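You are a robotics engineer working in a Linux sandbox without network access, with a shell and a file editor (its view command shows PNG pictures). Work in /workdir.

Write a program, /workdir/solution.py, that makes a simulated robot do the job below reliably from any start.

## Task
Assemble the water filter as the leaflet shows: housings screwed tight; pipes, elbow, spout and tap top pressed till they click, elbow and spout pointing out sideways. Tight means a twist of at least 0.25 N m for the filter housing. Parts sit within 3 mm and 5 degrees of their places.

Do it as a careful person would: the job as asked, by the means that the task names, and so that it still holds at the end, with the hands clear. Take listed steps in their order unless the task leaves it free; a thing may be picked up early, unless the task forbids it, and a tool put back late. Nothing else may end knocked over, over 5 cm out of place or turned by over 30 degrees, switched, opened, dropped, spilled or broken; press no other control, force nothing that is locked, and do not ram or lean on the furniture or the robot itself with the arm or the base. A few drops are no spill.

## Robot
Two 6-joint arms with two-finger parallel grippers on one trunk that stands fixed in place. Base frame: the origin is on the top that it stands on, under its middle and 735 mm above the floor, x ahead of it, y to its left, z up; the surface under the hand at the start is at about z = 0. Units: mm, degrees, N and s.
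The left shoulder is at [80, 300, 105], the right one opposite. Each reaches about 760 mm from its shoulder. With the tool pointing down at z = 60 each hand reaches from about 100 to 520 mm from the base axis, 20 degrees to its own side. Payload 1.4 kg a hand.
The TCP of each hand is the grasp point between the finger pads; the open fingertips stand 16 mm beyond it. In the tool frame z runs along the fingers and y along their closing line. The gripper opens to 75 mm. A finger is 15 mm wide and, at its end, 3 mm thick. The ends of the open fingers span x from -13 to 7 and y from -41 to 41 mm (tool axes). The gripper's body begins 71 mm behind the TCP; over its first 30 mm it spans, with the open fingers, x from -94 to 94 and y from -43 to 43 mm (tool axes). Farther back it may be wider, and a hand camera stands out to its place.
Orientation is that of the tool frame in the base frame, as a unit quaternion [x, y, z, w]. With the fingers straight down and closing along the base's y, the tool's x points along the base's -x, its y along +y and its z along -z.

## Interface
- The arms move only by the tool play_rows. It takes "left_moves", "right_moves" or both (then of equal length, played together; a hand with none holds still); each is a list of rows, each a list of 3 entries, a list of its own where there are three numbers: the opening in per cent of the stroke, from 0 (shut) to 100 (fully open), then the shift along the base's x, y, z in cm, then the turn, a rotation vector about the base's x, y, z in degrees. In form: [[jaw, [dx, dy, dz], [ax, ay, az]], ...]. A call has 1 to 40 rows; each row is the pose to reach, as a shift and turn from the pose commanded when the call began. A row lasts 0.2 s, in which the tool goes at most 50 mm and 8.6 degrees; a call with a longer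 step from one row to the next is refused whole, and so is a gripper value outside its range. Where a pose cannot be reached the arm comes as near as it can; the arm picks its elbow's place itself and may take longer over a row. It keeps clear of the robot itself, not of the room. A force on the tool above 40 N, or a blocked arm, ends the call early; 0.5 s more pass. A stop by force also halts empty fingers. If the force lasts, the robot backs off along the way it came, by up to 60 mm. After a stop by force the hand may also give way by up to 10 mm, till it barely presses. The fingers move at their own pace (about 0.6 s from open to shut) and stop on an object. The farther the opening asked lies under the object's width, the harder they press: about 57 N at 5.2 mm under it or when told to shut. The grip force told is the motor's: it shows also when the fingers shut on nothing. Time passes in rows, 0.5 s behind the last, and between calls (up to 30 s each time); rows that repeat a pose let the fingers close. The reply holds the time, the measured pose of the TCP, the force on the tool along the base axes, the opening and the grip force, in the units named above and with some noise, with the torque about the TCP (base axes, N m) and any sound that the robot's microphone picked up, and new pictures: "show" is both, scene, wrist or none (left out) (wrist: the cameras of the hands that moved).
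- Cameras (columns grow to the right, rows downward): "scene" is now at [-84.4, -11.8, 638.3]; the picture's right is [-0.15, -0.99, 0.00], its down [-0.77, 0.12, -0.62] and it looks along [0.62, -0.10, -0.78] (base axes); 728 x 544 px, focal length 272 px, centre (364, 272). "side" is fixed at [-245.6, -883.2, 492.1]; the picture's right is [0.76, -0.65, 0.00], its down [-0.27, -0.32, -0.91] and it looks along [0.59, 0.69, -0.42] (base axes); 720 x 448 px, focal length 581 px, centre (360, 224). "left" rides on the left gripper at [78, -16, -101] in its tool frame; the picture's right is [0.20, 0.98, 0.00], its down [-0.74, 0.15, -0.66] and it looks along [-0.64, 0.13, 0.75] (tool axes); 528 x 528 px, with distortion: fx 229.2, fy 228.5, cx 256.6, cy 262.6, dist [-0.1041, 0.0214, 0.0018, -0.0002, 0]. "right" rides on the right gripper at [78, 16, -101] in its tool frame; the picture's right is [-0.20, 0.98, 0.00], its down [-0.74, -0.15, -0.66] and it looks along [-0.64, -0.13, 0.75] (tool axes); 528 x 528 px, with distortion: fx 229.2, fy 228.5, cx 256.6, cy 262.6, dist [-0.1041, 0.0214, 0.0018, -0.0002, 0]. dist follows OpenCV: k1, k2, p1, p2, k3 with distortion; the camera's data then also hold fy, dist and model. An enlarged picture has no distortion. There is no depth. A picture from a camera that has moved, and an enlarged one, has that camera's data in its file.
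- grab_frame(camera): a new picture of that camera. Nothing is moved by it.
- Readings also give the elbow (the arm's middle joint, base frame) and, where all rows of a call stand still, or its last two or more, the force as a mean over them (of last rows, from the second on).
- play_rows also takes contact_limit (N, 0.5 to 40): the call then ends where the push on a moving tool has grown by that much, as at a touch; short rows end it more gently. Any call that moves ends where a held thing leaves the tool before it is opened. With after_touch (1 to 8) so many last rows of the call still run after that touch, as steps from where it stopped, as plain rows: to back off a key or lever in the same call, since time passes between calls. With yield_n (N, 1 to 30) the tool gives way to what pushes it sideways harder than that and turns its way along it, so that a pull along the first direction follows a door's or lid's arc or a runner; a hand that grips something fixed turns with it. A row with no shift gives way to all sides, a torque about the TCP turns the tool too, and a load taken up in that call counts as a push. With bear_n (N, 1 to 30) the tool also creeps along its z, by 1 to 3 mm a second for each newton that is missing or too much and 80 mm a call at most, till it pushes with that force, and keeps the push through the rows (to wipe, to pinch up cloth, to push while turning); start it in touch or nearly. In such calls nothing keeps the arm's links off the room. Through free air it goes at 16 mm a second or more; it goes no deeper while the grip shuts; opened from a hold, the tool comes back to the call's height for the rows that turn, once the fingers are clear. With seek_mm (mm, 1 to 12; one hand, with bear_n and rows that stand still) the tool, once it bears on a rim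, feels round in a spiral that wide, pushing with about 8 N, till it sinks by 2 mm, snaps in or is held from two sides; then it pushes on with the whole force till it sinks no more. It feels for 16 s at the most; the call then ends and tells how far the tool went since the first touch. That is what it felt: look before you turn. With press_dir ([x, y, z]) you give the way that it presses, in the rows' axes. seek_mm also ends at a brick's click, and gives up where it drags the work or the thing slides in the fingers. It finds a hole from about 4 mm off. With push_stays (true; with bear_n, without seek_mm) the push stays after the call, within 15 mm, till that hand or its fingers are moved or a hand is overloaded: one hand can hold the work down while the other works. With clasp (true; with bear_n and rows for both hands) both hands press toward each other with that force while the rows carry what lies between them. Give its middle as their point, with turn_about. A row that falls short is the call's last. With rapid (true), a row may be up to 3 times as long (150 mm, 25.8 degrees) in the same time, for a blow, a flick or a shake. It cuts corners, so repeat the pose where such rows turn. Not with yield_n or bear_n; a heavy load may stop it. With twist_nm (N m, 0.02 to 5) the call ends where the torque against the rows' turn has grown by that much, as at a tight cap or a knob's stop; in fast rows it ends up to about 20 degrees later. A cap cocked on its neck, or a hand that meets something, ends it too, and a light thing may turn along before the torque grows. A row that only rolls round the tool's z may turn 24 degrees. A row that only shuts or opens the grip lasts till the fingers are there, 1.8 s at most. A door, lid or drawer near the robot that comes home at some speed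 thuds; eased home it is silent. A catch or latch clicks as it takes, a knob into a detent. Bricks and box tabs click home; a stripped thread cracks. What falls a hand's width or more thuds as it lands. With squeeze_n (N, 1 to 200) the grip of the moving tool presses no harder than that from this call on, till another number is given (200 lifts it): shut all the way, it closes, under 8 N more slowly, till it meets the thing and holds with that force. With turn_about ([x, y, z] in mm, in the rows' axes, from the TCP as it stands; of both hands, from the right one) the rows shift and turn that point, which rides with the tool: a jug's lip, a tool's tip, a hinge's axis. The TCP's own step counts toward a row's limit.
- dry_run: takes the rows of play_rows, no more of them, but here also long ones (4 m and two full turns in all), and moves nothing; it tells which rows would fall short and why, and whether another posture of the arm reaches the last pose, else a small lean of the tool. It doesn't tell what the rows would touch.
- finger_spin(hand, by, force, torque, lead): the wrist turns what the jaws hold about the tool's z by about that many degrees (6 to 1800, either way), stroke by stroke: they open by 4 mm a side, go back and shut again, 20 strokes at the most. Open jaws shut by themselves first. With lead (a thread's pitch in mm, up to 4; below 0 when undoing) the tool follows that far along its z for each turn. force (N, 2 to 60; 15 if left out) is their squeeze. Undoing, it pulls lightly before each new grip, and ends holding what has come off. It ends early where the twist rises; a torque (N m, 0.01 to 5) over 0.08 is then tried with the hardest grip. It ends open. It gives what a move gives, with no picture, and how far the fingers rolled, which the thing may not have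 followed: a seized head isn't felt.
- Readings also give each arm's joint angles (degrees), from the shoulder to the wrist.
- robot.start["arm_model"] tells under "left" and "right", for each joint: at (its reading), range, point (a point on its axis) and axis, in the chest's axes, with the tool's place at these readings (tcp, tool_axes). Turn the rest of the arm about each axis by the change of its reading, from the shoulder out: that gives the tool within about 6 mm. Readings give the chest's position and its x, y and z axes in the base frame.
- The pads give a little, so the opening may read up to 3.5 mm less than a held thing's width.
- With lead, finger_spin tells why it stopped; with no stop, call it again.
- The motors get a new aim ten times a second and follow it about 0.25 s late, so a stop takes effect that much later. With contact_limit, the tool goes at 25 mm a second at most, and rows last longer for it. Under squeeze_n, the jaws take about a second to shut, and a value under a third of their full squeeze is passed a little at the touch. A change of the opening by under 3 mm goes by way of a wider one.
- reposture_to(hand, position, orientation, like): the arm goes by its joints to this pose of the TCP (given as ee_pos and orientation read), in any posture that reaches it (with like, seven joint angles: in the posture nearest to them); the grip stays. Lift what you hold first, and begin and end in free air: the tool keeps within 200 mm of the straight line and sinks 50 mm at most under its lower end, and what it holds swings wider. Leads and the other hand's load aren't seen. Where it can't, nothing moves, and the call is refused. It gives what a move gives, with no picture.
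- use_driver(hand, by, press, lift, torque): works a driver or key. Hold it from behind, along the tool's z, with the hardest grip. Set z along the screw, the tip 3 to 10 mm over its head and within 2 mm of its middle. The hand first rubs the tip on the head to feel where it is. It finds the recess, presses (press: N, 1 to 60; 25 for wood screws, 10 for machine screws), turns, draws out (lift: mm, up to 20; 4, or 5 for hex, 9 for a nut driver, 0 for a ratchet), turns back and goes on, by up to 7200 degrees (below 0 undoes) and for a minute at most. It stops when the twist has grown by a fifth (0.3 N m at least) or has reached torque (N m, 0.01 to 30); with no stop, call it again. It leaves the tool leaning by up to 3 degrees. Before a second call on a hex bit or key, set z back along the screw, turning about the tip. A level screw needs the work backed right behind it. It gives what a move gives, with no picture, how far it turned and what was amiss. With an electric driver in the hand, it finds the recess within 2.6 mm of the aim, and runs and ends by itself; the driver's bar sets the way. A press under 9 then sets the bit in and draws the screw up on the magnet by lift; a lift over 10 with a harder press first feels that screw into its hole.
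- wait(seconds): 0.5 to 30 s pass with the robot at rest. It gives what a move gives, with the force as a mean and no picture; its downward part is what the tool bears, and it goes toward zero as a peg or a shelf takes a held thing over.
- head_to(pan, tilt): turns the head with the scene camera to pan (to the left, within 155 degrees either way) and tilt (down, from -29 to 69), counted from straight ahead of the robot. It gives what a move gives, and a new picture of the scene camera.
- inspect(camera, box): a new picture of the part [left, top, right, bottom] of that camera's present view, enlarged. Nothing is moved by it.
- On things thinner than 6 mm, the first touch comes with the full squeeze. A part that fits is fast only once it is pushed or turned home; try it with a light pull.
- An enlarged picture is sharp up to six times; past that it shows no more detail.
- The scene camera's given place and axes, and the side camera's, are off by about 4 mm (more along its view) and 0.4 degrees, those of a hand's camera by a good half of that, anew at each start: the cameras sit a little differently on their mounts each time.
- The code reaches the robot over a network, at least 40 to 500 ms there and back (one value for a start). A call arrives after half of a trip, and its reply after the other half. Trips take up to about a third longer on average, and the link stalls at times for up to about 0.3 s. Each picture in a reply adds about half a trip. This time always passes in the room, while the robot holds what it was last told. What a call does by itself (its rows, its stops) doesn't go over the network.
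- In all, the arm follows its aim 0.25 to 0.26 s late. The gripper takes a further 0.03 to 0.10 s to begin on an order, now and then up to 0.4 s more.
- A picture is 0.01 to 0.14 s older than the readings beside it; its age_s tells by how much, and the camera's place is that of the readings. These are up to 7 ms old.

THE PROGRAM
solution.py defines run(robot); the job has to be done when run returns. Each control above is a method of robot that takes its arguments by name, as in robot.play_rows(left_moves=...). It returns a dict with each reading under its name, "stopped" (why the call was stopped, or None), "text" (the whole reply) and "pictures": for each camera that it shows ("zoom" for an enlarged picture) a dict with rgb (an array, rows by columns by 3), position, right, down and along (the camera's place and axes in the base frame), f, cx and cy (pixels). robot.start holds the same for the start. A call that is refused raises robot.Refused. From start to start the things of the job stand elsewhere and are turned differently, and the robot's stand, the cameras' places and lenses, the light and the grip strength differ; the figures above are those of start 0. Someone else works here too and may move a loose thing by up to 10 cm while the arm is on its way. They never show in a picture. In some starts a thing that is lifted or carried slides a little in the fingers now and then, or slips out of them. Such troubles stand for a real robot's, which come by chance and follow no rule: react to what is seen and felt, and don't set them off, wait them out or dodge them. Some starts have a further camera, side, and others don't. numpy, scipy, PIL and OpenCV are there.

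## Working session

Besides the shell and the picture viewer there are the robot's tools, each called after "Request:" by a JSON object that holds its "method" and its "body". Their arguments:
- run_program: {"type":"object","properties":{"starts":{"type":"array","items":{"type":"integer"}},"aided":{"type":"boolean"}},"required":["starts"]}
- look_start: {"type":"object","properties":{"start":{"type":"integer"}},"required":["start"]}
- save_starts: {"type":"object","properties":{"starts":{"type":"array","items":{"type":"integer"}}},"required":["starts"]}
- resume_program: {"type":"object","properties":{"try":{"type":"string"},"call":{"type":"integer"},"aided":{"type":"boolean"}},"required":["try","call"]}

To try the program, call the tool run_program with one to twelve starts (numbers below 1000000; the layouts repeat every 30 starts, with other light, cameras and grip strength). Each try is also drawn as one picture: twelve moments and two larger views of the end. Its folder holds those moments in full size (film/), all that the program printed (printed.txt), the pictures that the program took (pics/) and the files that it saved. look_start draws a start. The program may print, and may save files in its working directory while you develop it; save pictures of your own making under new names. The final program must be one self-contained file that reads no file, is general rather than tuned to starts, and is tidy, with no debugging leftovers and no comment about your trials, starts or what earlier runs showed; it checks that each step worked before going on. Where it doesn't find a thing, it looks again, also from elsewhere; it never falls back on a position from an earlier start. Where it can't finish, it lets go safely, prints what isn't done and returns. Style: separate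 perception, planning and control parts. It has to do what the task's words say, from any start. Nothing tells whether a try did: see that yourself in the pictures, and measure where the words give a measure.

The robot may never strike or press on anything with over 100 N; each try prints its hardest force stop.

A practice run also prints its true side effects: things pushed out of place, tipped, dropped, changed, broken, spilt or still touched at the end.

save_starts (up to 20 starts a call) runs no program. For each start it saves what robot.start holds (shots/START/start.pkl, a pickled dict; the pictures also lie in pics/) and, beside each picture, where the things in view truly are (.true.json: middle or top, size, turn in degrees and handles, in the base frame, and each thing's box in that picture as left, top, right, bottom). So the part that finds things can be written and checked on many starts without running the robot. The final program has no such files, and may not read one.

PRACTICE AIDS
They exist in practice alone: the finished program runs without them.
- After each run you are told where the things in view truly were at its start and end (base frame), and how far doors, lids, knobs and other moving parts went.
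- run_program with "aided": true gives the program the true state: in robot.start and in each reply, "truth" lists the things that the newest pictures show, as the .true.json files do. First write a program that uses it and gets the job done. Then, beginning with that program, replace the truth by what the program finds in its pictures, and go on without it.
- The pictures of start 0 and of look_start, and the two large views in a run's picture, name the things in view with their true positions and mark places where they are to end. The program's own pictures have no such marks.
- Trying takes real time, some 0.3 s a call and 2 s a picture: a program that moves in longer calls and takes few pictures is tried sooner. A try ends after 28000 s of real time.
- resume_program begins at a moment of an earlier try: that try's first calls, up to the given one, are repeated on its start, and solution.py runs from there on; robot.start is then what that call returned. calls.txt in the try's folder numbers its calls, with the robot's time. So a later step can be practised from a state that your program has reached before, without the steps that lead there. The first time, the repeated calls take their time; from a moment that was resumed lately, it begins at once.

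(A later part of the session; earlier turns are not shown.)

```bash
cd /workdir; ls; wc -l src/*; cat src/s60_grasps.py
```

```text
L
build.py
exp
mont.py
pics
runs
shots
solution.py
src
start0
v
      0 src/__pycache__
     55 src/devlog.py
    191 src/s10_geometry.py
    224 src/s20_shapes.py
    261 src/s25_catalogue.py
    307 src/s30_vision.py
    523 src/s40_finding.py
    129 src/s50_calibration.py
    516 src/s60_grasps.py
    129 src/s65_paths.py
    215 src/s70_arm.py
    337 src/s80_eyes.py
    530 src/s85_hands.py
    281 src/s90_job.py
   3698 total
from s50_calibration import *  #DEV

# ======================================================================================
# PLANNING, GRASPS: how a part can be held, and by which route it gets to its place.
# Costs are pure numbers; putting a part down and taking it anew costs REGRASP.
# ======================================================================================

NEVER = 1e3
REGRASP = 7.0
PLAY = 13.0
LIFT = 38.0
SPINS = 24
PARKED = np.array([0.0, -28.0, 68.0, 50.0, 0.0, 0.0]) * DEG
# The fingertips may brush the table: plans take their spheres to be this much higher over it than they are.
BRUSH = 2.8 * FINGERTIPS


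def opening_for(width):
    return np.minimum(width + PLAY, FULL_OPENING)


def pinches(kind):
    """Tool poses (part frame) that put a grip line between the pads, with the widths, the lengths held,
    and a cost where only the pads' corner holds it, or only their end holds the heavy spout."""
    small = kind.shape.reach < 40
    angles = np.arange(0, 360, 7.5 if small else 15.0) * DEG
    for a, b, half, closing in kind.grips:
        a, b = (np.array([0.0, 0.0, p]) if np.isscalar(p) else np.array(p, float) for p in (a, b))
        axis, length = unit(b - a), norm(b - a)
        if closing is not None:
            closings = [closing, -closing]
        elif kind.is_round:
            closings = [EY]
        else:
            closings = turn(2, np.arange(0, 360, 15 if kind is PIPE else 30) * DEG)[:, :3, 0] @ frame_along(axis).T
        stops = [length / 2] if length < 15 else np.linspace(5.0, length - 5.0, 2 + int(length / 32))
        depths = (14.5, 12.0, 8.0) if length < 15 else (11.0, 7.0, 3.0) if kind is SPOUT else (12.0, 4.0)
        pads = [(max(-4.0, (FINGER_FRONT + finger_back(z)) / 2), z) for z in depths]
        pads += [(3.8, 13.6), (-6.2, 13.6)] * (kind in (RING, TRIM))
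        line = a + np.arange(0.25, length, 0.5)[:, None] * axis
        for y, stop, (pad_x, pad_z) in itertools.product(closings, stops, pads):
            z = -np.outer(np.cos(angles), axis) + np.outer(np.sin(angles), np.cross(y, axis))
            T = pose(np.stack([np.cross(y, z), np.tile(y, (len(z), 1)), z], -1), a + stop * axis) @ shift(x=-pad_x, z=-pad_z)
            x, _, deep = np.moveaxis(apply(inverse(T), line), -1, 0)
            held = ((np.abs(deep) < FINGER_TIP - 0.8) & (x < FINGER_FRONT - 1.2) & (x > finger_back(deep) + 1.2)).sum(1) / 2
            count, weak = (held > 1.4).sum(), abs(pad_x + 1.2) > 4.5 or (kind is SPOUT and pad_z > 10.0)
            yield T[held > 1.4], np.full(count, 2.0 * half), held[held > 1.4], np.full(count, 1.5 * weak)


class Grasps:
    """Ways to hold a part: T (tool in the part's frame), width, cost, and how far the hand backs off to be clear."""

    def __init__(self, T, width, cost, back):
        self.T, self.width, self.cost, self.back = T, width, cost, back

    def __len__(self):
        return len(self.T)

    def subset(self, keep):
        return Grasps(self.T[keep], self.width[keep], self.cost[keep], self.back[keep])

    def plus(self, T, width, back):
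        return Grasps(np.r_[self.T, [T]], np.r_[self.width, width], np.r_[self.cost, 0.0], np.r_[self.back, back])


def fouls_fingers(kind, grasps):
    """Whether the fingers would meet something that sticks out of the part before they shut on it."""
    x, y, z = np.moveaxis(apply(inverse(grasps.T), kind.shape.skin), -1, 0)
    between_fingers = (z < FINGER_TIP - 0.5) & (z > -42.0) & (x < FINGER_FRONT - 0.5) & (x > finger_back(z) + 0.5)
    return (between_fingers & (np.abs(y) > grasps.width[:, None] / 2 + 0.8)).any(1)


def hidden_outlet_cost(hand, grasps):
    """The hand's camera can tell where the elbow points only if it sees the outlet."""
    outlet, seen = ELBOW.shape.skin[ELBOW.shape.skin[:, 0] > 18.0], []
    for T, width in zip(inverse(grasps.T), grasps.width):
        screens = finger_screens(round(width)) + [ELBOW.body.subset(slice(2)).moved(T)]
        seen.append(1.0 - np.any([screen.hide(apply(T, outlet), CAMERA_AT[hand]) for screen in screens], 0).mean())
    return 3.5 * ramp(np.array(seen), 0.5, 0.1)


@functools.lru_cache(maxsize=None)
def grasps_of(kind, hand):
    T, width, held, extra = (np.concatenate(v) for v in zip(*pinches(kind)))
    body = Obstacles([kind.body])
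    lever = norm(np.cross(T[:, :3, 1], apply(T, np.array([0.0, 0.0, 8.0])) - kind.shape.skin.mean(0)))
    grasps = Grasps(T, width, 14.0 / (held + 2.0) + lever / (20.0 + 2.0 * held) + 8.0 / width + extra, np.full(len(T), NEVER))

    def gaps(some, opening, back):
        points = apply(some.T @ shift(z=-back), hand_points(hand, opening))
        return body.gaps(points, HAND[:, 3] + (HAND[:, 2] < -30) * HAND[:, 5]).min(1)

    # Held from its top, the spout has its hook right before the camera.
    seeing = (kind is not SPOUT) | (body.gaps(apply(T, CAMERA_AT[hand]), far=60.0) > 45.0) & (T[:, 2, 2] > -0.8)
    grasps = grasps.subset(seeing & (gaps(grasps, grasps.width, 0.0) > -1.0))
    grasps = grasps.subset(~fouls_fingers(kind, grasps))
    if kind is ELBOW:
        grasps.cost += hidden_outlet_cost(hand, grasps)
    for back in np.arange(0.0, 100.0, 9.0):
        todo = np.nonzero(grasps.back == NEVER)[0]
        some = grasps.subset(todo)
        gap = gaps(some, opening_for(some.width), back)
        grasps.back[todo] = np.where(gap < 3.0, np.inf, np.where((gap > 13.0) & (back > 20.0), back, NEVER))
    return grasps.subset(grasps.back < NEVER)


def reach_cost(margin):
    """From the room that the joints have left."""
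    return np.where(margin > 2.5 * DEG, 2.5 * ramp(margin, 14 * DEG, 2.5 * DEG) ** 2, NEVER)


class Surroundings:
    """What one arm, and the part that it holds, must keep clear of. slack eases the margins, in mm and in degrees.
    more: further solids. other_joints: how the other arm stands."""

    def __init__(self, world, arms, hand, without=(), slack=0.0, more=(), other_joints=PARKED):
        self.hand, self.arm, self.world, self.slack = hand, arms[hand].kinematics(), world, np.array([slack, min(slack, 3.0)])
        neighbour = arm_solid(other(hand), other_joints)
        self.all = Obstacles(world.obstacles(without).solids + [neighbour, *more])
        self.body = Obstacles(s.grown(-4.0) if isinstance(s, Rods) else s for s in ROBOT_SOLIDS + [neighbour])
        self.floors, self.things = Obstacles(world.floors), Obstacles(s for s in self.all.solids if s not in world.floors)
        self.strays = Obstacles(world.fixed + [part.solid() for part in world.loose() if part not in without])
        self.tall = Obstacles(part.solid() for part in world.standing(without)
                              if part.kind is HOUSING or (part.kind in CARTRIDGES and part.place is None))

    def eased(self, millimetres, degrees):
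        twin = copy.copy(self)
        twin.slack = self.slack + (millimetres, degrees)
        return twin

    def solve(self, tools):
        q, margin = self.arm.solve(tools)
        return q, margin + self.slack[1] * DEG

    def shunned_cost(self, tools):
        cost = np.zeros(len(tools))
        for T in self.world.shunned:
            alike = np.einsum("nij,ij->n", tools[:, :3, :3], T[:3, :3]) > 1.0 + 2.0 * math.cos(25 * DEG)
            cost += 5.0 * (alike & (norm(tools[:, :3, 3] - T[:3, 3]) < 25.0))
        return cost

    def hand_gaps(self, tools, opening):
        points, radii = apply(tools, hand_points(self.hand, opening)), HAND[:, 3] + HAND[:, 5]
        gaps = np.minimum(self.things.gaps(points, radii), self.floors.gaps(points + BRUSH[:, None] * EZ, radii))
        return np.minimum(gaps, self.body.gaps(points, HAND[:, 3] + SELF_MARGINS)).min(-1) + self.slack[0]

    def above_floor(self, tool, opening):
        """A pose of the tool, raised if need be till the hand no more than touches the table, and whether it was."""
        gap = self.floors.gaps(apply(tool, hand_points(self.hand, opening)), HAND[:, 3]).min()
        return lifted(tool, np.clip(-0.5 - gap, 0.0, 8.0) * EZ), gap < 1.0

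    def arm_gaps(self, q):
        """The room round the arm, and between the hand and the arm's own upper link."""
        frames = self.arm.frames(q)
        points = arm_points(frames)
        gaps = np.minimum(self.all.gaps(points, ARM[:, 4]), self.body.gaps(points, ARM[:, 4] + 15.0)).min(-1)
        own = apply(inverse(frames[1]) @ frames[6], hand_points(self.hand, 50.0)[HAND_SAMPLE])
        return np.minimum(gaps, UPPER_ARM.gaps(own, (HAND[:, 3] + SELF_MARGINS)[HAND_SAMPLE]).min(-1)) + 2.0 * self.slack[0]

    def load_gaps(self, q, points):
        """The room between the points of a carried part and the arm's own upper link."""
        return UPPER_ARM.gaps(apply(inverse(self.arm.frames(q)[1]), points), 16.0).min(-1) + 2.0 * self.slack[0]

    def blind_cost(self, tools, points):
        """For tall things that stand between the hand's camera and points."""
        eyes = apply(tools, CAMERA_AT[self.hand])
        sight = eyes[:, None] + np.linspace(0.0, 0.85, 8)[:, None] * (points - eyes)[:, None]
        return 4.0 * ramp(self.tall.gaps(sight).min(-1), 14.0, -4.0)


UPPER_ARM = Obstacles([Rods.of([rod(-25, 264, 28, ANY)])])


class Options:
    """The ways in which one hand can take or leave a part at one station. A candidate is a grasp with a pose of
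    the part. Its cost is hopeful until it has been checked against the surroundings.
    rise: the way out of the station. leeway: how far above the station the part may be let go."""

    def __init__(self, around, kind, grasps, station, poses, ids, extra=0.0, rise=LIFT * EZ, seated=False, leeway=0.0):
        self.around, self.kind, self.grasps, self.station, self.rise, self.seated = around, kind, grasps, station, rise, seated
        tools = station @ poses @ grasps.T[ids]
        q, margin = around.solve(tools)
        stretch = ramp(norm(tools[:, :2, 3] - ARM_FOOT[around.hand][:2]), 380.0, 700.0)
        cost = reach_cost(margin) + extra + 2.0 * stretch + around.shunned_cost(tools)
        self.kept = np.nonzero(cost < NEVER)[0]
        self.poses, self.ids, self.q, self.cost = poses, ids[self.kept], q[self.kept].astype(np.float32), cost[self.kept]
        self.checked, self.leeway = np.zeros(len(self.ids), bool), leeway

    def part_pose(self, k):
        return self.station @ self.poses[self.kept[k]]

    def tool(self, k):
        return self.part_pose(k) @ self.grasps.T[self.ids[k]]

    def by_grasp(self):
        costs = np.full(len(self.grasps), NEVER, np.float32)
        np.minimum.at(costs, self.ids, self.cost)
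        return costs

    def best_for(self, grasp):
        return int(np.where(self.ids == grasp, self.cost, np.inf).argmin())

    def check(self, other_costs, count=60):
        """Checks the most promising candidates: the hand open on its way in, and shut while it raises the part."""
        total = np.where(self.checked, np.inf, self.cost + other_costs[self.ids])
        some = np.argsort(total)[:count]
        some = some[~self.checked[some]]
        self.checked[some] = True
        around, tools, grasps = self.around, self.tool(some), self.grasps.subset(self.ids[some])
        rises = self.rise * np.linspace(0.0, 1.0, 2 + int(norm(self.rise) / 30))[1:, None]
        keys = np.stack([lifted(tools, self.leeway * EZ) @ shift(z=-grasps.back * share) for share in (0.0, 0.4, 1.0)]
                        + [lifted(tools, rise) for rise in rises])
        q, margin = around.solve(keys)
        margin = np.where(np.abs(q - q[0]).max((0, 2)) < 70 * DEG, margin, 0.0)
        self.cost[some] += np.maximum(reach_cost(margin[[2, -1]].min(0) + 1.0 * DEG) - reach_cost(margin[0]), 0.0)
        fine = self.cost[some] < NEVER
        some, keys, q, width = some[fine], keys[:, fine], q[:, fine], grasps.width[fine]
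        shut = np.r_[keys[:1], keys[3:]]
        gaps = np.minimum(around.hand_gaps(keys[:3], opening_for(width)).min(0), around.hand_gaps(shut, width).min(0))
        gaps = np.minimum(gaps, around.arm_gaps(q[[0, 2, -1]]).min(0) - 5.0)
        hulls = apply(self.part_pose(some), self.kind.hull) + np.r_[np.zeros((1, 3)), rises[:1] / 2, rises][:, None, None]
        gaps = np.minimum(gaps, around.load_gaps(q[[0, -1]], hulls[[0, -1]]).min(0))
        carried = (around.strays if self.seated else around.all).gaps(hulls, far=5.0)
        scraped = (np.minimum(carried[0], 0.0) - carried[1:]).max((0, 2)) > 2.0
        self.cost[some] += np.where((gaps < -0.5) | scraped, NEVER, 2.5 * ramp(gaps, 5.0, -0.5) ** 2)
        self.cost[some] += around.blind_cost(keys[0], self.part_pose(some)[:, :3, 3])


def every_way(kind, grasps, spins=SPINS):
    """All pairs of a grasp and a move that leaves the part looking the same."""
    equals = kind.equals(spins)
    return np.repeat(equals, len(grasps), 0), np.tile(np.arange(len(grasps)), len(equals))


def floor_gaps(hand, tools, width):
    """How far the open hand stays above z = 0."""
    heights = (hand_points(hand, opening_for(width)) @ tools[:, 2, :3, None])[..., 0] + tools[:, 2, 3:]
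    return (heights + BRUSH - HAND[:, 3] - HAND[:, 5]).min(1)


def set_on_floor(kind, T):
    return lifted(T, -apply(T, kind.corners)[..., 2].min(-1)[..., None] * EZ)


@functools.lru_cache(maxsize=None)
def resting_poses(kind):
    return [set_on_floor(kind, rest @ pose(position=-kind.shape.middle)) for rest in kind.rests]


def floor_ways(kind, hand, grasps, rest, leaving):
    """The ways to take a part that rests on z = 0, or to leave it there; it may then be let go leaning
    by half the angle that would tip it over. Returns the part's poses, the grasps and extra costs."""
    equals, ids = every_way(kind, grasps, 12 if abs(rest[2, 2]) < 0.9 else SPINS)
    poses = rest @ equals
    tools = poses @ grasps.T[ids]
    likely = (tools[:, 2, 2] < -0.1) & (np.abs(tools[:, 2, 1]) < 0.55)
    poses, ids, tools = poses[likely], ids[likely], tools[likely]
    extra = np.where(floor_gaps(hand, tools, grasps.width[ids]) > 0.0, 0.0, NEVER)
    skin = apply(rest, kind.shape.skin)
    feet, heading = skin[skin[:, 2] < 1.2] - skin.mean(0), unit(tools[:, :3, 2] * (1, 1, 0) + 1e-9 * EX)
    tipping = np.arctan2((feet @ -heading.T).max(0), skin[:, 2].mean())
    for lean in np.array([5.0, 11.0, 18.0, 26.0, 34.0]) * DEG if leaving else ():
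        some = np.nonzero((extra == NEVER) & (lean < 0.55 * tipping))[0]
        if len(some):
            tilts = pose(Rotation.from_rotvec(np.cross(heading[some], -EZ) * lean).as_matrix())
            leaning = set_on_floor(kind, tilts @ poses[some])
            fine = floor_gaps(hand, leaning @ grasps.T[ids[some]], grasps.width[ids[some]]) > 1.0
< truncated lines 296-303 >
....0))
    cells = np.stack([x.ravel(), y.ravel(), np.zeros(x.size)], 1)
    cells[:, 2] = world.floor(cells)
    level = (world.floor(cells[:, None] + radius * circle(np.eye(3), 12)) == cells[:, 2:]).all(1)
    cells = cells[level & (np.abs(cells[:, 1] - world.board[1, 3]) < TABLE_HALF_WIDTH - radius - 30.0)]
    things = Obstacles(solid for solid in world.obstacles(without).solids if solid not in world.floors)
    room = things.gaps(cells + 6.0 * EZ, radius, far=45.0)
    headroom = things.gaps(cells + 110.0 * EZ, far=130.0)
    spots = []
    for aim in ((330, 0), (210, 0), (430, 0), (320, 140), (320, -140), (340, 320), (340, -320), (260, 480), (260, -480)):
        score = np.where(room > 8.0, room + 0.4 * headroom, -NEVER) - 0.5 * norm(cells[:, :2] - aim)
        if len(score) and score.max() > -40.0 and all(norm(cells[score.argmax()] - spot) > 45.0 for spot in spots):
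            spots.append(cells[score.argmax()])
    return spots


def seating_cost(hand, kind, tools, place):
    """Seating is easier where the camera looks down on the place, but past a long part, and the hand pushes straight."""
    camera, axis = apply(tools, CAMERA_AT[hand]) - place[:3, 3], place[:3, 2]
    level = np.interp(unit(camera) @ axis, (0.05, 0.25, 0.55), (6.0, 2.0, 0.0))
    steep = 4.5 * ramp(norm(np.cross(camera, axis)), 65.0, 25.0) * (kind.shape.reach > 45.0)
    return level + steep + (1.0 + tools[:, :3, 2] @ axis) * (3.0 if kind.finish == "click" else 1.0)


def overhang_cost(hand, kind, grasps, slack):
    """Fingertips that reach down beside a pin would land on the rim of its hole."""
    tips = apply(grasps.T, hand_points(hand, grasps.width)[:, FINGERTIPS])[..., 2] - HAND[FINGERTIPS, 3]
    room = tips.min(1) + kind.leeway - kind.entry
    return np.where(room > 1.0 - 0.7 * slack, 1.5 * ramp(room, 4.0, 1.0), NEVER) * kind.pinned


class Leg:
    """One carry: a hand takes the part by a grasp and leaves it at a station."""

    def __init__(self, grasp, take, leave, cost, final):
        self.hand, self.cost, self.final, self.slack = leave.around.hand, cost, final, leave.around.slack[0]
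        self.T, self.width, self.back = leave.grasps.T[grasp], leave.grasps.width[grasp], leave.grasps.back[grasp]
        k = leave.best_for(grasp)
        self.target, self.rise, self.seated = leave.part_pose(k), leave.rise, leave.seated
        if take is not None:
            self.source, self.lift = take.part_pose(take.best_for(grasp)), take.rise


class Router:
    """Finds the cheapest route for a part: straight to its place, or by way of stops at which it is taken anew.
    Without a place, any stop is the goal. holding: (hand, grasp, width, back) if the part is in a hand."""

    def __init__(self, world, arms, part, place, holding=None, ignoring=(), favour=None, slack=0.0):
        self.world, self.part, self.kind, self.place = world, part, part.kind, place
        self.around = {hand: Surroundings(world, arms, hand, [part, *ignoring], slack) for hand in HANDS}
        self.grasps = {hand: grasps_of(part.kind, hand) for hand in HANDS}
        self.first, self.last, self.stops, self.start = {}, {}, [], {}
        if holding:
            self.grasps[holding[0]] = self.grasps[holding[0]].plus(*holding[1:])
        for hand, grasps in self.grasps.items():
            self.start[hand] = np.full(len(grasps), NEVER, np.float32)
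            if holding:
                self.start[hand][-1] = 0.0 if hand == holding[0] else NEVER
            else:
                self.first[hand] = self.first_options(hand, favour)
            if place is not None:
                self.last[hand] = self.seat_options(hand, place)

    def first_options(self, hand, favour):
        """favour: (hand, joints) from which the part has already been looked at."""
        kind, grasps, T = self.kind, self.grasps[hand], self.part.T
        poses, ids = every_way(kind, grasps)
        likely = (T[2, :3] @ (poses[:, :3, :3] @ grasps.T[ids, :3, 2:3]))[:, 0] < 0.3
        socketed = T[2, 2] > 0.9 and (self.world.base_solids()[0].distance(T[None, :3, 3])[0] < 12.0
                                      or self.world.socket_under(self.part) is not None)
        options = Options(self.around[hand].eased(1.0, 0.0), kind, grasps, T, poses[likely], ids[likely], seated=socketed,
                          rise=max(LIFT, socketed * kind.hover) * EZ)
        if favour:
            options.cost += 2.5 * (ramp(np.abs(options.q - favour[1]).max(1), 0.15, 0.7) if hand == favour[0] else 1.0)
        return options

    def seat_options(self, hand, place):
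        kind, grasps, around = self.kind, self.grasps[hand], self.around[hand]
        poses, ids = every_way(kind, grasps)
        extra = seating_cost(hand, kind, place @ poses @ grasps.T[ids], place) + overhang_cost(hand, kind, grasps, around.slack[0])[ids]
        return Options(around, kind, grasps, place, poses, ids, extra, kind.hover * place[:3, 2], True, kind.leeway)

    def add_stops(self):
        """A stop is (options for leaving, options for taking), each for both hands."""
        kind, world, without = self.kind, self.world, [self.part] * (self.place is not None)
        spots = free_spots(world, min(kind.shape.reach + 6.0, 56.0), without)
        things = Obstacles(solid for solid in world.obstacles(without).solids if solid not in world.floors)
        arounds = [self.around, {hand: around.eased(0.0, -4.0) for hand, around in self.around.items()}]
        for rest, shaky in zip(resting_poses(kind), kind.shaky):
            ways = [{hand: floor_ways(kind, hand, self.grasps[hand], rest, leaving) for hand in HANDS} for leaving in (1, 0)]
            yaws = [0.0] if kind.is_round and abs(rest[2, 2]) > 0.9 else np.arange(12) * 30 * DEG
            for spot, yaw in itertools.product(spots, yaws):
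                station = pose(position=spot) @ turn(2, yaw)
                hull = apply(station @ rest, kind.hull)
                if things.gaps(hull).min() < 12.0 or np.ptp(world.floor(hull)) or not world.on_table(hull, 30.0).all():
                    continue
                self.stops.append([{hand: Options(around[hand], kind, self.grasps[hand], station, *way[hand])
                                    for hand in HANDS} for way, around in zip(ways, arounds)])
                for options in self.stops[-1][0].values():
                    options.cost += shaky
        for socket in world.sockets(kind) if self.place is not None else []:
            # Only the spout is stood loose in its own place, and nowhere else.
            own = norm(socket[:3, 3] - self.place[:3, 3]) < 15.0
            if own == (kind is SPOUT) and set(world.intruders(kind, socket)) <= {self.part}:
                for yaw in [0.0] if kind is PIPE else np.arange(12) * 30 * DEG:
                    options = {hand: self.seat_options(hand, socket @ turn(2, yaw)) for hand in HANDS}
                    self.stops.append([options, options])

    def search(self, rounds):
        """The first leg of the cheapest route, checking only what the cheapest routes so far rely on."""
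        tables = {(way, hand): np.array([stop[way][hand].by_grasp() for stop in self.stops]).reshape(-1, len(grasps))
                  for way in (0, 1) for hand, grasps in self.grasps.items()}
        for _ in range(rounds):
            legs, cost = self.cheapest(tables)
            if cost >= NEVER:
                return None
            sound = True
            for hand, grasp, take, leave, before, after in legs:
                for (options, stop), way, rest in ((take, 1, after), (leave, 0, before)):
                    if options is not None and not options.checked[options.best_for(grasp)]:
                        options.check(rest)
                        sound = False
                        if stop is not None:
                            tables[way, hand][stop] = options.by_grasp()
                            tables[1 - way, hand][stop] = self.stops[stop][1 - way][hand].by_grasp()
            if sound:
                _, grasp, take, leave, _, _ = legs[0]
                return Leg(grasp, take[0], leave[0], cost, leave[1] is None)
        return None

    def cheapest(self, tables):
        """Dynamic programming backward from the place, over up to three stops."""
        last = {hand: self.last[hand].by_grasp() if self.last else np.full(len(self.grasps[hand]), NEVER) for hand in HANDS}
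        holding, lying = [last], []
        for _ in range(3 if self.stops else 0):
            takes = [(tables[1, hand] + self.grasps[hand].cost + holding[-1][hand]).min(1) for hand in HANDS]
            lying.append(REGRASP + np.min(takes, 0) * bool(self.last))
            holding.append({hand: np.minimum(last[hand], (tables[0, hand] + lying[-1][:, None]).min(0)) for hand in HANDS})
        takes = {hand: (self.first[hand].by_grasp() if self.first else self.start[hand]) + self.grasps[hand].cost for hand in HANDS}
        source, legs, cost = {hand: (self.first.get(hand), None) for hand in HANDS}, [], None
        while True:
            ahead = holding.pop()
            hand = min(HANDS, key=lambda h: (takes[h] + ahead[h]).min())
            grasp = int((takes[hand] + ahead[hand]).argmin())
            cost = float(takes[hand][grasp] + ahead[hand][grasp]) if cost is None else cost
            after = ahead[hand] + self.grasps[hand].cost
            if cost >= NEVER or last[hand][grasp] <= ahead[hand][grasp]:
                return legs + [(hand, grasp, source[hand], (self.last.get(hand), None), takes[hand], after)], cost
            stop = int((tables[0, hand][:, grasp] + lying.pop()).argmin())
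            legs.append((hand, grasp, source[hand], (self.stops[stop][0][hand], stop), takes[hand], after))
            if not self.last:
                return legs, cost
            takes = {h: tables[1, h][stop] + self.grasps[h].cost for h in HANDS}
            source = {h: (self.stops[stop][1][h], stop) for h in HANDS}

    def can_take(self):
        """Whether any grasp reaches the part where it lies."""
        for hand, options in self.first.items():
            while not options.checked.all() and not (options.cost[options.checked] < NEVER).any():
                options.check(self.grasps[hand].cost, 250)
        return any((options.cost[options.checked] < NEVER).any() for options in self.first.values())

    def set_down_anyhow(self, hand):
        """A leg that lets the held part go as low over a free spot as it can, in whatever attitude."""
        kind, grasps, steps = self.kind, self.grasps[hand], np.arange(12) * 30 * DEG
        tools = turn(2, steps)[:, None, None] @ turn(1, math.pi - steps[:6] / 2)[:, None] @ turn(2, steps)
        poses = set_on_floor(kind, tools.reshape(-1, 4, 4) @ inverse(grasps.T[-1]))
        poses[:, :2, 3] -= apply(poses, kind.shape.middle)[:, :2]
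        poses[:, 2, 3] += 2.0 + np.maximum(4.0 - floor_gaps(hand, poses @ grasps.T[-1], np.full(len(poses), grasps.width[-1])), 0.0)
        falls, legs = 0.2 * apply(poses, kind.shape.middle)[:, 2], []
        for spot in free_spots(self.world, kind.shape.reach + 6.0, []):
            options = Options(self.around[hand], kind, grasps, pose(position=spot), poses, np.full(len(poses), -1), falls)
            options.check(np.zeros(len(grasps)), len(poses))
            if (options.cost < NEVER).any():
                legs.append(Leg(-1, None, options, options.cost.min(), False))
        return min(legs, key=lambda leg: leg.cost, default=None)

    def best(self):
        if self.first and not self.can_take():
            return None
        direct = self.search(120) if self.last else None
        if direct is not None and direct.cost < REGRASP + 6.0:
            return direct
        self.add_stops()
        return self.search(250) or direct


class Stroke:
    """The best way to turn a housing clockwise in one grip: the hand, and its poses in the housing's frame."""

    STEP = 7.5 * DEG

    def __init__(self, world, arms, part):
        self.cost, count = NEVER, round(2 * math.pi / self.STEP)
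        spins = turn(2, -np.arange(count) * self.STEP)
        for hand in HANDS:
            around, grasps = Surroundings(world, arms, hand, [part]), grasps_of(part.kind, hand)
            grasps = grasps.subset((grasps.T[:, 2, 2] < -0.2) & (grasps.T[:, 2, 3] > 80.0))
            for T, width, back in zip(grasps.T, grasps.width, grasps.back):
                tools = part.T @ spins @ T
                q, margin = around.arm.solve(tools)
                free, shunned = margin > 4.0 * DEG, around.shunned_cost(tools)
                if free.any():
                    gaps = np.minimum(around.hand_gaps(tools[free], FULL_OPENING), around.arm_gaps(q[free]) - 5.0)
                    free[free] = gaps > 0.5
                for first, length in runs(free & (np.abs(np.roll(q, -1, 0) - q).max(1) < 3.0 * self.STEP), 22):
                    some = (first + np.arange(length)) % count
                    cost = 40.0 / length + 2.0 * (1.0 + T[2, 2]) + np.mean(reach_cost(margin[some])) + shunned[some].max()
                    ways_out = tools[some[[0, length // 2, -1]]] @ shift(z=-back)
                    if (cost < self.cost and around.arm.solve(ways_out[0])[1] > 0.5 * DEG
                            and around.hand_gaps(ways_out, FULL_OPENING).min() > 0.0):
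                        self.hand, self.cost, self.width, self.back = hand, cost, width, back
                        self.T, self.angle = spins[first] @ T, (length - 1) * self.STEP


def recentred(frame, start, end):
    """A frame shifted most of the way toward the upright axis about which the tool has turned."""
    move = inverse(frame) @ end @ inverse(start) @ frame
    turning = np.eye(2) - move[:2, :2]
    centre = np.linalg.solve(turning.T @ turning + 0.8 * np.eye(2), turning.T @ apply(move, 100.0 * EZ)[:2])
    return frame @ shift(*np.clip(centre, -4.0, 4.0))


def runs(mask, longest):
    """The stretches of a cyclic mask, as first index and length, cut to a longest length."""
    twice = np.r_[mask, mask, False]
    lengths = [min(longest, int(twice[first:].argmin())) for first in range(len(mask))]
    return [(first, length) for first, length in enumerate(lengths) if length > 3]


def blockers(world, arms, part, place, slack):
    """The loose parts, nearest first, without which a part would have a route."""
    spots = [part.middle] + ([] if place is None else [place[:3, 3]])
    distance = lambda other: min(other.solid().distance(np.array(spots)))
    near = sorted((other for other in world.loose() if other is not part and distance(other) < 220.0), key=distance)
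    has_route = lambda gone: gone and Router(world, arms, part, place, ignoring=gone, slack=slack).best() is not None
    if not has_route(near):
        return []
    for other in near[::-1]:
        fewer = [kept for kept in near if kept is not other]
        near = fewer if has_route(fewer) else near
    return nearwc: src/__pycache__: Is a directory
```

```bash
cd /workdir; cat src/s70_arm.py src/s65_paths.py
```

```text
from s65_paths import *  #DEV
from devlog import log, show, now, checkpoint, restore, Tap  #DEV

# ======================================================================================
# CONTROL, ONE ARM: rows for the robot, with the joints' friction and sag allowed for.
# ======================================================================================

JOINT_STIFFNESS = np.array([80.0, 80.0, 80.0, 10.0, 10.0, 10.0])
FRICTION_BAND = np.array([0.35, 0.62, 0.75, 0.5, 0.5, 0.42]) * DEG


class Trouble(Exception):
    """A step did not go as planned."""


class Stopped(Trouble):
    """The robot ended a move early."""


def row_load(a, b):
    """The share of a row's longest step that lies between two tool poses."""
    step = difference(a, b)
    return max(norm(step[:3]) / 47.0, norm(step[3:]) / (8.1 * DEG))


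class Arm:
    """q is what the joints read, aim what their motors were last told; both follow the robot's replies.
    payload: the weight of what the hand holds."""

    def __init__(self, robot, hand, calibration):
        self.robot, self.hand, self.calibration = robot, hand, calibration
        self.opening, self.heard, self.payload = FULL_OPENING, [], 0.0
        self.note(robot.start)
        self.aim, self.signs, self.in_step = self.q, np.ones(6), True
        self.forget_play()

    def forget_play(self):
        """For each joint, the aim leads the reading by sag + sign * band; both are learnt on the way."""
        self.play_model = np.c_[np.zeros(6), FRICTION_BAND]
        self.play_spread = np.tile(np.diag([0.3 * DEG, 0.15 * DEG]) ** 2, (6, 1, 1))
        self.learnt_at = self.q

    def note(self, reply):
        self.q = solve_joints(self.hand, pose_from_reading(reply, self.hand))[0]
        self.lead_per_newton = self.strain(np.r_[EZ, 0, 0, 0], apply(forward(self.hand, self.q), 20.0 * EZ), self.q)
        self.width, self.time = reply[self.hand + "_width"], reply["time"]
        self.heard += re.findall(r"[a-z]+", str(reply.get("heard", "")))
        self.reply = reply  #DEV

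    @property
    def posture(self):
        return self.q, (self.aim - self.q) / DEG

    @property
    def tool(self):
        return self.calibration.tool(self.hand, self.posture)

    @property
    def camera_frame(self):
        return self.tool @ self.calibration.mount(self.hand)

    @property
    def eye(self):
        return apply(self.tool, CAMERA_AT[self.hand])

    def clicked(self):
        """Whether a catch has been heard to take, and not to come undone since."""
        return [sound for sound in self.heard if sound in ("snap", "click", "pop")][-1:] in (["snap"], ["click"])

    def kinematics(self):
        return self.calibration.kinematics(self.hand)

    def lead(self, signs):
        return self.play_model[:, 0] + signs * self.play_model[:, 1] + self.payload * self.lead_per_newton

    def joints_for(self, tool, signs=0.0):
        return self.calibration.joints_for(self.hand, tool, self.lead(signs) / DEG)

    def synchronise(self, q=None):
        """Makes the commanded pose known again by commanding it outright, or else does so after the next move."""
        self.aim = self.q if q is None else q
        T = forward(self.hand, self.aim)
        try:
            self.note(self.robot.reposture_to(hand=self.hand, position=T[:3, 3].tolist(),
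                                              orientation=Rotation.from_matrix(T[:3, :3]).as_quat().tolist()))
            self.in_step = True
        except self.robot.Refused:
            self.in_step = False

    def play(self, aims, opening=None, **options):
        """Plays joint aims as rows, with further rows put in where a step is too long.
        The fingers open at once, but narrow only in the last rows."""
        before, rows = self.opening, [self.aim]
        self.opening = before if opening is None else float(np.clip(opening, 0.0, FULL_OPENING))
        for aim in np.clip(aims, JOINT_LOW - 1.3 * DEG, JOINT_HIGH + 1.3 * DEG):
            count = math.ceil(row_load(forward(self.hand, rows[-1]), forward(self.hand, aim)) * 1.02) or 1
            rows += list(np.linspace(rows[-1], aim, count + 1)[1:])
        rows = rows[1:]
        while rows:
            steps = [difference(T, forward(self.hand, self.aim)) for T in forward(self.hand, np.array(rows[:40]))]
            steps = list(itertools.takewhile(lambda step: norm(step[3:]) < 160 * DEG, steps))
            jaws = [max(self.opening, before * (len(rows) - k > 3)) * 100.0 / FULL_OPENING for k in range(len(steps))]
            moves = [[jaw, (step[:3] / 10).tolist(), (step[3:] / DEG).tolist()] for jaw, step in zip(jaws, steps)]
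            reply = self.robot.play_rows(**{self.hand + "_moves": moves}, **options)
            self.note(reply)
            self.aim, rows = rows[len(steps) - 1], rows[len(steps):]
            if reply["stopped"]:
                self.synchronise()
                raise Stopped(f"the {self.hand} arm was stopped: {reply['stopped']}")
            if "out of reach" in reply["text"]:
                self.synchronise()
                raise Trouble(f"the {self.hand} arm fell short of a pose")

    def travel(self, waypoints, opening=None):
        """Straight moves of the joints through free air, eased at every corner."""
        corners = [self.aim] + [q for q, before in zip(waypoints, [self.q] + list(waypoints)) if np.abs(q - before).max() > 1e-4]
        if len(corners) < 2:
            return
        last = corners[-1] - (corners[-2] if len(corners) > 2 else self.q)
        self.signs = np.where(np.abs(last) > 0.3 * DEG, np.sign(last), self.signs)
        corners[-1] = corners[-1] + self.lead(self.signs * ramp(np.abs(last), 0.1 * DEG, 0.5 * DEG))
        aims = []
        for a, b in zip(corners, corners[1:]):
            poses = forward(self.hand, np.linspace(a, b, 13))
            loads = np.cumsum([0.0] + [max(row_load(*pair), np.abs(b - a).max() / (144 * DEG), 1e-6) for pair in zip(poses, poses[1:])])
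            count = math.ceil(loads[-1] + 1.3)
            speeds = np.minimum(1.0, np.minimum(0.5 + 0.5 * np.arange(count), 0.25 + 0.45 * np.arange(count)[::-1]))
            shares = np.interp(np.cumsum(speeds) / speeds.sum() * loads[-1], loads, np.linspace(0.0, 1.0, 13))
            aims += list(a + shares[:, None] * (b - a))
        self.play(aims, opening)
        if not self.in_step:
            self.synchronise(self.aim)

    def slide(self, goal, speed=60.0, opening=None):
        """Moves the tool on a straight line to a true pose."""
        start = self.tool
        count = max(2, math.ceil(row_load(start, goal) * 235.0 / speed))
        line = np.array([self.joints_for(between(start, goal, share)) for share in np.arange(count + 1) / count])
        travel = line[-1] - line[0]
        moving = np.abs(travel) > 0.25 * DEG
        self.signs = np.where(moving, np.sign(travel), self.signs)
        line = line[1:] + self.joints_for(goal, self.signs) - line[-1]
        self.play(line + np.where(moving, self.lead(self.signs), self.aim - self.q), opening)

    def glide(self, goal, run_up, free=True):
        """Comes exactly to a true pose from the one that lies off it by the vector run_up. Every joint ends by
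        moving one way, against its friction, whose lead is known. free: nothing is in the way, so that the
        error tells about the joints. Returns what is left of the error."""
        travel = self.joints_for(goal) - self.joints_for(lifted(goal, run_up))
        signs = np.where(np.abs(travel) > 0.15 * DEG, np.sign(travel), self.signs)
        end = self.joints_for(goal, signs)
        spare = signs * np.maximum(0.45 * DEG - signs * travel, 0.0)
        start = end - travel - spare
        behind = signs * (start - self.q) > -0.1 * DEG
        aims = [start + self.lead(np.where(behind, signs, -signs))] * (1 if behind.all() else 3)
        left = np.linspace(1.0, 0.0, 6 + int(norm(run_up) / 9))[1:, None]
        line = np.array([self.joints_for(lifted(goal, run_up * share ** 1.6), signs) for share in left[:, 0]])
        self.play(aims + list(line - spare * left ** 2.5 + self.lead(signs)))
        self.signs = signs
        miss = difference(self.tool, goal)
        log("   glide", miss[:3], "dq", (self.q - end) * signs / DEG)  #DEV
        if free:
            self.learn_play()
        return miss

    def home_in(self, goal, run_up, free):
        """Glides to just short of a pose, which teaches it the joints' sag there, and then to the pose."""
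        way = unit(run_up)
        self.glide(lifted(goal, 7.0 * way), run_up - 7.0 * way)
        return self.glide(goal, 10.0 * way, free)

    def learn_play(self):
        """Learns from where the joints have come to rest. If that is far off, the command itself has drifted."""
        self.play_spread[:, 0, 0] += (0.04 * DEG) ** 2 + (0.4 * DEG * min(norm(self.q - self.learnt_at), 1.0)) ** 2
        causes, surprise = np.c_[np.ones(6), self.signs], self.aim - self.q - self.lead(self.signs)
        pull = np.einsum("jab,jb->ja", self.play_spread, causes)
        variance = np.sum(pull * causes, 1) + (0.06 * DEG) ** 2
        self.play_model += pull * (surprise / variance)[:, None]
        self.play_spread -= pull[:, :, None] * pull[:, None] / variance[:, None, None]
        self.learnt_at = self.q
        if (np.abs(surprise) > 0.6 * DEG + 2.0 * np.sqrt(variance)).any() or np.abs(self.play_model[:, 0]).max() > 1.1 * DEG:
            log("   drift", surprise / DEG, self.play_model[:, 0] / DEG)  #DEV
            self.synchronise()
            self.forget_play()

    def signs_along(self, travel):
        """Which way each joint's friction works during a motion of the joints; 0 for those that hardly move."""
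        return np.clip(travel / (0.12 * np.abs(travel).max() + 1e-9), -1.0, 1.0)

    def strain(self, load, point, q):
        """The lead of the aims that makes the motors put a force and a torque on a point."""
        return joint_effects(self.hand, q, point).T @ (load * (1e-3, 1e-3, 1e-3, 1.0, 1.0, 1.0)) / JOINT_STIFFNESS

    def bear(self, load, point, step, rows=3):
        """Leans on the work with a force and a torque, and follows it by a small step if it gives way.
        Returns by how much the point shifted and turned."""
        before, travel = self.tool, np.linalg.solve(joint_effects(self.hand, self.q, point), step)
        aim = self.q + travel + self.lead(self.signs_along(travel)) + self.strain(load, point, self.q)
        self.play(np.linspace(self.aim, aim, rows + 1)[1:])
        return difference(self.tool @ inverse(before) @ pose(position=point), pose(position=point))

    def relax(self):
        """Takes the push off the work."""
        calm = self.q + self.lead(0.0)
        self.play([(self.aim + calm) / 2, calm])

    def grip(self, opening, **options):
        self.play([self.aim] * 2, opening, **options)

    def follow(self, tools, **options):
        """Moves the tool through true poses, one a row, with the friction of each joint allowed for."""
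        line = np.array([self.joints_for(tool) for tool in tools])
        signs = np.array([self.signs_along(step) for step in np.gradient(line, axis=0)])
        self.signs = np.where(np.abs(signs[-1]) > 0.5, np.sign(signs[-1]), self.signs)
        self.play([q + self.lead(s) for q, s in zip(line, signs)], **options)
from s60_grasps import *  #DEV

# ======================================================================================
# PLANNING, PATHS: moves through free air, and postures from which the hand's camera sees well.
# ======================================================================================

CRUISING_HEIGHT = 150.0


class Pathfinder:
    """Paths for one arm. load: points (tool frame) of what it carries."""

    def __init__(self, around, opening, load, random):
        self.around, self.arm, self.random = around, around.arm, random
        self.points = np.r_[hand_points(around.hand, opening), load]
        self.radii = np.r_[HAND[:, 3] + HAND[:, 5], np.ones(len(load))]

    def room(self, q):
        """For postures: the room round the arm, the hand and its load, and the height of their lowest point."""
        tools = self.arm.tool(q)
        points = apply(tools, self.points)
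        gaps = np.minimum(self.around.all.gaps(points, self.radii).min(-1), self.around.arm_gaps(q))
        gaps = np.minimum(gaps, self.around.body.gaps(points[..., :len(HAND), :], HAND[:, 3] + SELF_MARGINS).min(-1))
        if len(self.points) > len(HAND):
            gaps = np.minimum(gaps, self.around.load_gaps(q, points[..., len(HAND):, :]))
        solved, margin = self.arm.solve(tools)
        steady = (margin > -1.5 * DEG) & (np.abs(solved - q).max(-1) < 1e-3)
        return np.where(steady, gaps, -NEVER), (points[..., 2] - self.radii).min(-1)

    def edge_cost(self, a, b, least):
        """Seconds for a straight move of the joints, more where it passes close to things or sweeps low."""
        if not np.abs(a - b).max():
            return 0.0
        rough = apply(self.arm.tool(np.linspace(a, b, 5)), self.points[::9])
        length = norm(np.diff(rough, axis=0)).sum(0).max()
        q = np.linspace(a, b, 3 + int(length / 14))
        gaps, lowest = self.room(q)
        if gaps.min() < least:
            return NEVER
        sweep = norm(np.diff(self.arm.tool(q)[:, :2, 3], axis=0))
        low = ramp(lowest[1:], CRUISING_HEIGHT, CRUISING_HEIGHT - 60.0) @ sweep
        return 0.4 + max(length / 230.0, np.abs(a - b).max() / 0.7) + low / 90.0 + length / 12.0 * np.mean(ramp(gaps, 22.0, 0.0) ** 2)

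    def escapes(self, q, least):
        """Postures over a given one, with the costs of the moves to them: raised by the shoulder, or else by a shift."""
        raised = q + np.array([(0, 0), (-6, 0), (-14, 0), (-24, 0), (-16, 10), (-34, 14)]) @ np.eye(6)[1:3] * DEG
        free = lambda postures: [(cost, p) for p in postures if (cost := self.edge_cost(q, p, least)) < NEVER]
        found = free(raised)
        if len(found) < 4:
            shifts = np.r_[np.outer((35.0, 80.0, 130.0), EZ), 50.0 * circle(np.eye(3), 6) + 50.0 * EZ]
            found += free(self.arm.solve(lifted(self.arm.tool(q), shifts))[0])
        return found

    def path(self, start, goal):
        """Joint waypoints after the start, or None."""
        least = min(2.0, self.room(np.array([start, goal]))[0].min() - 1.0)
        direct = self.edge_cost(start, goal, least)
        if direct < 1.0 + max(np.abs(start - goal).max() / 0.6, norm(difference(*self.arm.tool(np.array([start, goal])))[:3]) / 180):
            return [goal]
        ups, downs = self.escapes(start, least), self.escapes(goal, least)
        best = (direct, [goal])
        for (up, a), (down, b) in sorted(itertools.product(ups, downs), key=lambda pair: pair[0][0] + pair[1][0]):
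            if up + down + np.abs(a - b).max() / 0.7 < best[0]:
                best = min(best, (up + self.edge_cost(a, b, least) + down, [a, b, goal]), key=lambda entry: entry[0])
        for _ in range(60 if best[0] >= NEVER and ups and downs else 0):
            (up, a), (down, b) = (side[self.random.integers(len(side))] for side in (ups, downs))
            via = (a + b + PARKED * self.random.uniform(0, 1)) / 2 + self.random.normal(size=6) * 0.3
            via = via.clip(JOINT_LOW + 0.1, JOINT_HIGH - 0.1)
            cost = up + down + self.edge_cost(a, via, least)
            if cost < best[0]:
                best = min(best, (cost + self.edge_cost(via, b, least), [a, via, b, goal]), key=lambda entry: entry[0])
        return best[1] if best[0] < NEVER else None

    def viewpoints(self, point, distances, screens, lowest=35.0):
        """Free postures from which the camera has a point in plain view, and the camera's places."""
        count, random, hand = 2500, self.random, self.around.hand
        height, heading = np.arcsin(random.uniform(math.sin(lowest * DEG), 1.0, count)), random.uniform(0, 2 * math.pi, count)
        away = np.c_[np.cos(height) * np.cos(heading), np.cos(height) * np.sin(heading), np.sin(height)]
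        eyes = point + away * random.uniform(*distances, (count, 1))
        sight = frame_along(unit((-0.3, -0.004 * CAMERA_SIDE[hand], 1.0)))
        facing = turn(2, heading) @ turn(1, -math.pi / 2 - height) @ turn(2, random.uniform(0, 2 * math.pi, count))
        tools = pose(facing[:, :3, :3] @ sight.T, eyes) @ pose(position=-CAMERA_AT[hand])
        q, margin = self.arm.solve(tools)
        some = np.nonzero(margin > 7 * DEG)[0][:150]
        some = some[self.room(q[some])[0] > 20.0]
        some = [k for k in some if not any(screen.hide(point[None] + 30.0 * away[k], eyes[k])[0] for screen in screens)]
        return q[some], eyes[some]


def hidden_cost(kind, T, eye, screens):
    """From 0 to 1, for how much of a part's lower end is hidden from a camera, and of its tip if it has to point a way."""
    seen = ~np.any([screen.hide(apply(T, kind.hull), eye) for screen in screens], 0)
    cost = ramp(np.average(seen, weights=1.0 / (kind.hull[:, 2] + 15.0)), 0.8, 0.25)
    tip = kind.hull[:, 0] > 0.6 * kind.hull[:, 0].max()
    return cost + 0.6 * ramp(seen[tip].mean(), 0.8, 0.2) * (kind in POINTERS)


class Survey:
    """Which spots of the table still need a look from a hand. Those hidden from the head count most;
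    a thorough survey takes in all the others too."""

    def __init__(self, world, head, thorough):
        x, y = np.meshgrid(np.arange(60.0, 680.0, 22.0), world.board[1, 3] + np.arange(-605.0, 606.0, 22.0))
        cells = np.stack([x.ravel(), y.ravel(), np.zeros(x.size)], 1)
        cells[:, 2] = np.where(world.over_base(cells), world.base[2, 3], world.floor(cells)) + 12.0
        self.cells = cells[world.on_table(cells) & (world.obstacles().gaps(cells) > 6.0)]
        self.world, self.on_base, self.least = world, thorough, 1.5 if thorough else 5.0
        hidden = head.hidden(self.cells, world.screens() + world.fittings)
        self.need = np.where(hidden, 1.0, 0.12 * thorough)
        self.near = norm(self.cells[:, None] - self.cells) < 110.0

    def worth_while(self):
        return (self.near @ self.need).max() > self.least

    def next_aim(self):
        around = self.near[(self.near @ self.need).argmax()]
        aim = np.average(self.cells[around], 0, self.need[around])
        self.need[around] *= 0.6
        return aim

    def best_eyes(self, aim, eyes):
        """The numbers of the camera's places, those first from which least is hidden."""
        around, screens = norm(self.cells - aim) < 140.0, self.world.screens() + self.world.fittings
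        hidden = [np.any([screen.hide(self.cells[around], eye) for screen in screens], 0) for eye in eyes]
        return np.argsort([row @ self.need[around] for row in hidden])

    def seen(self, view):
        clear = view.inside(view.project(self.cells), 30) & ~view.hidden(self.cells, self.world.screens() + self.world.fittings)
        self.need[clear] *= 0.1
```

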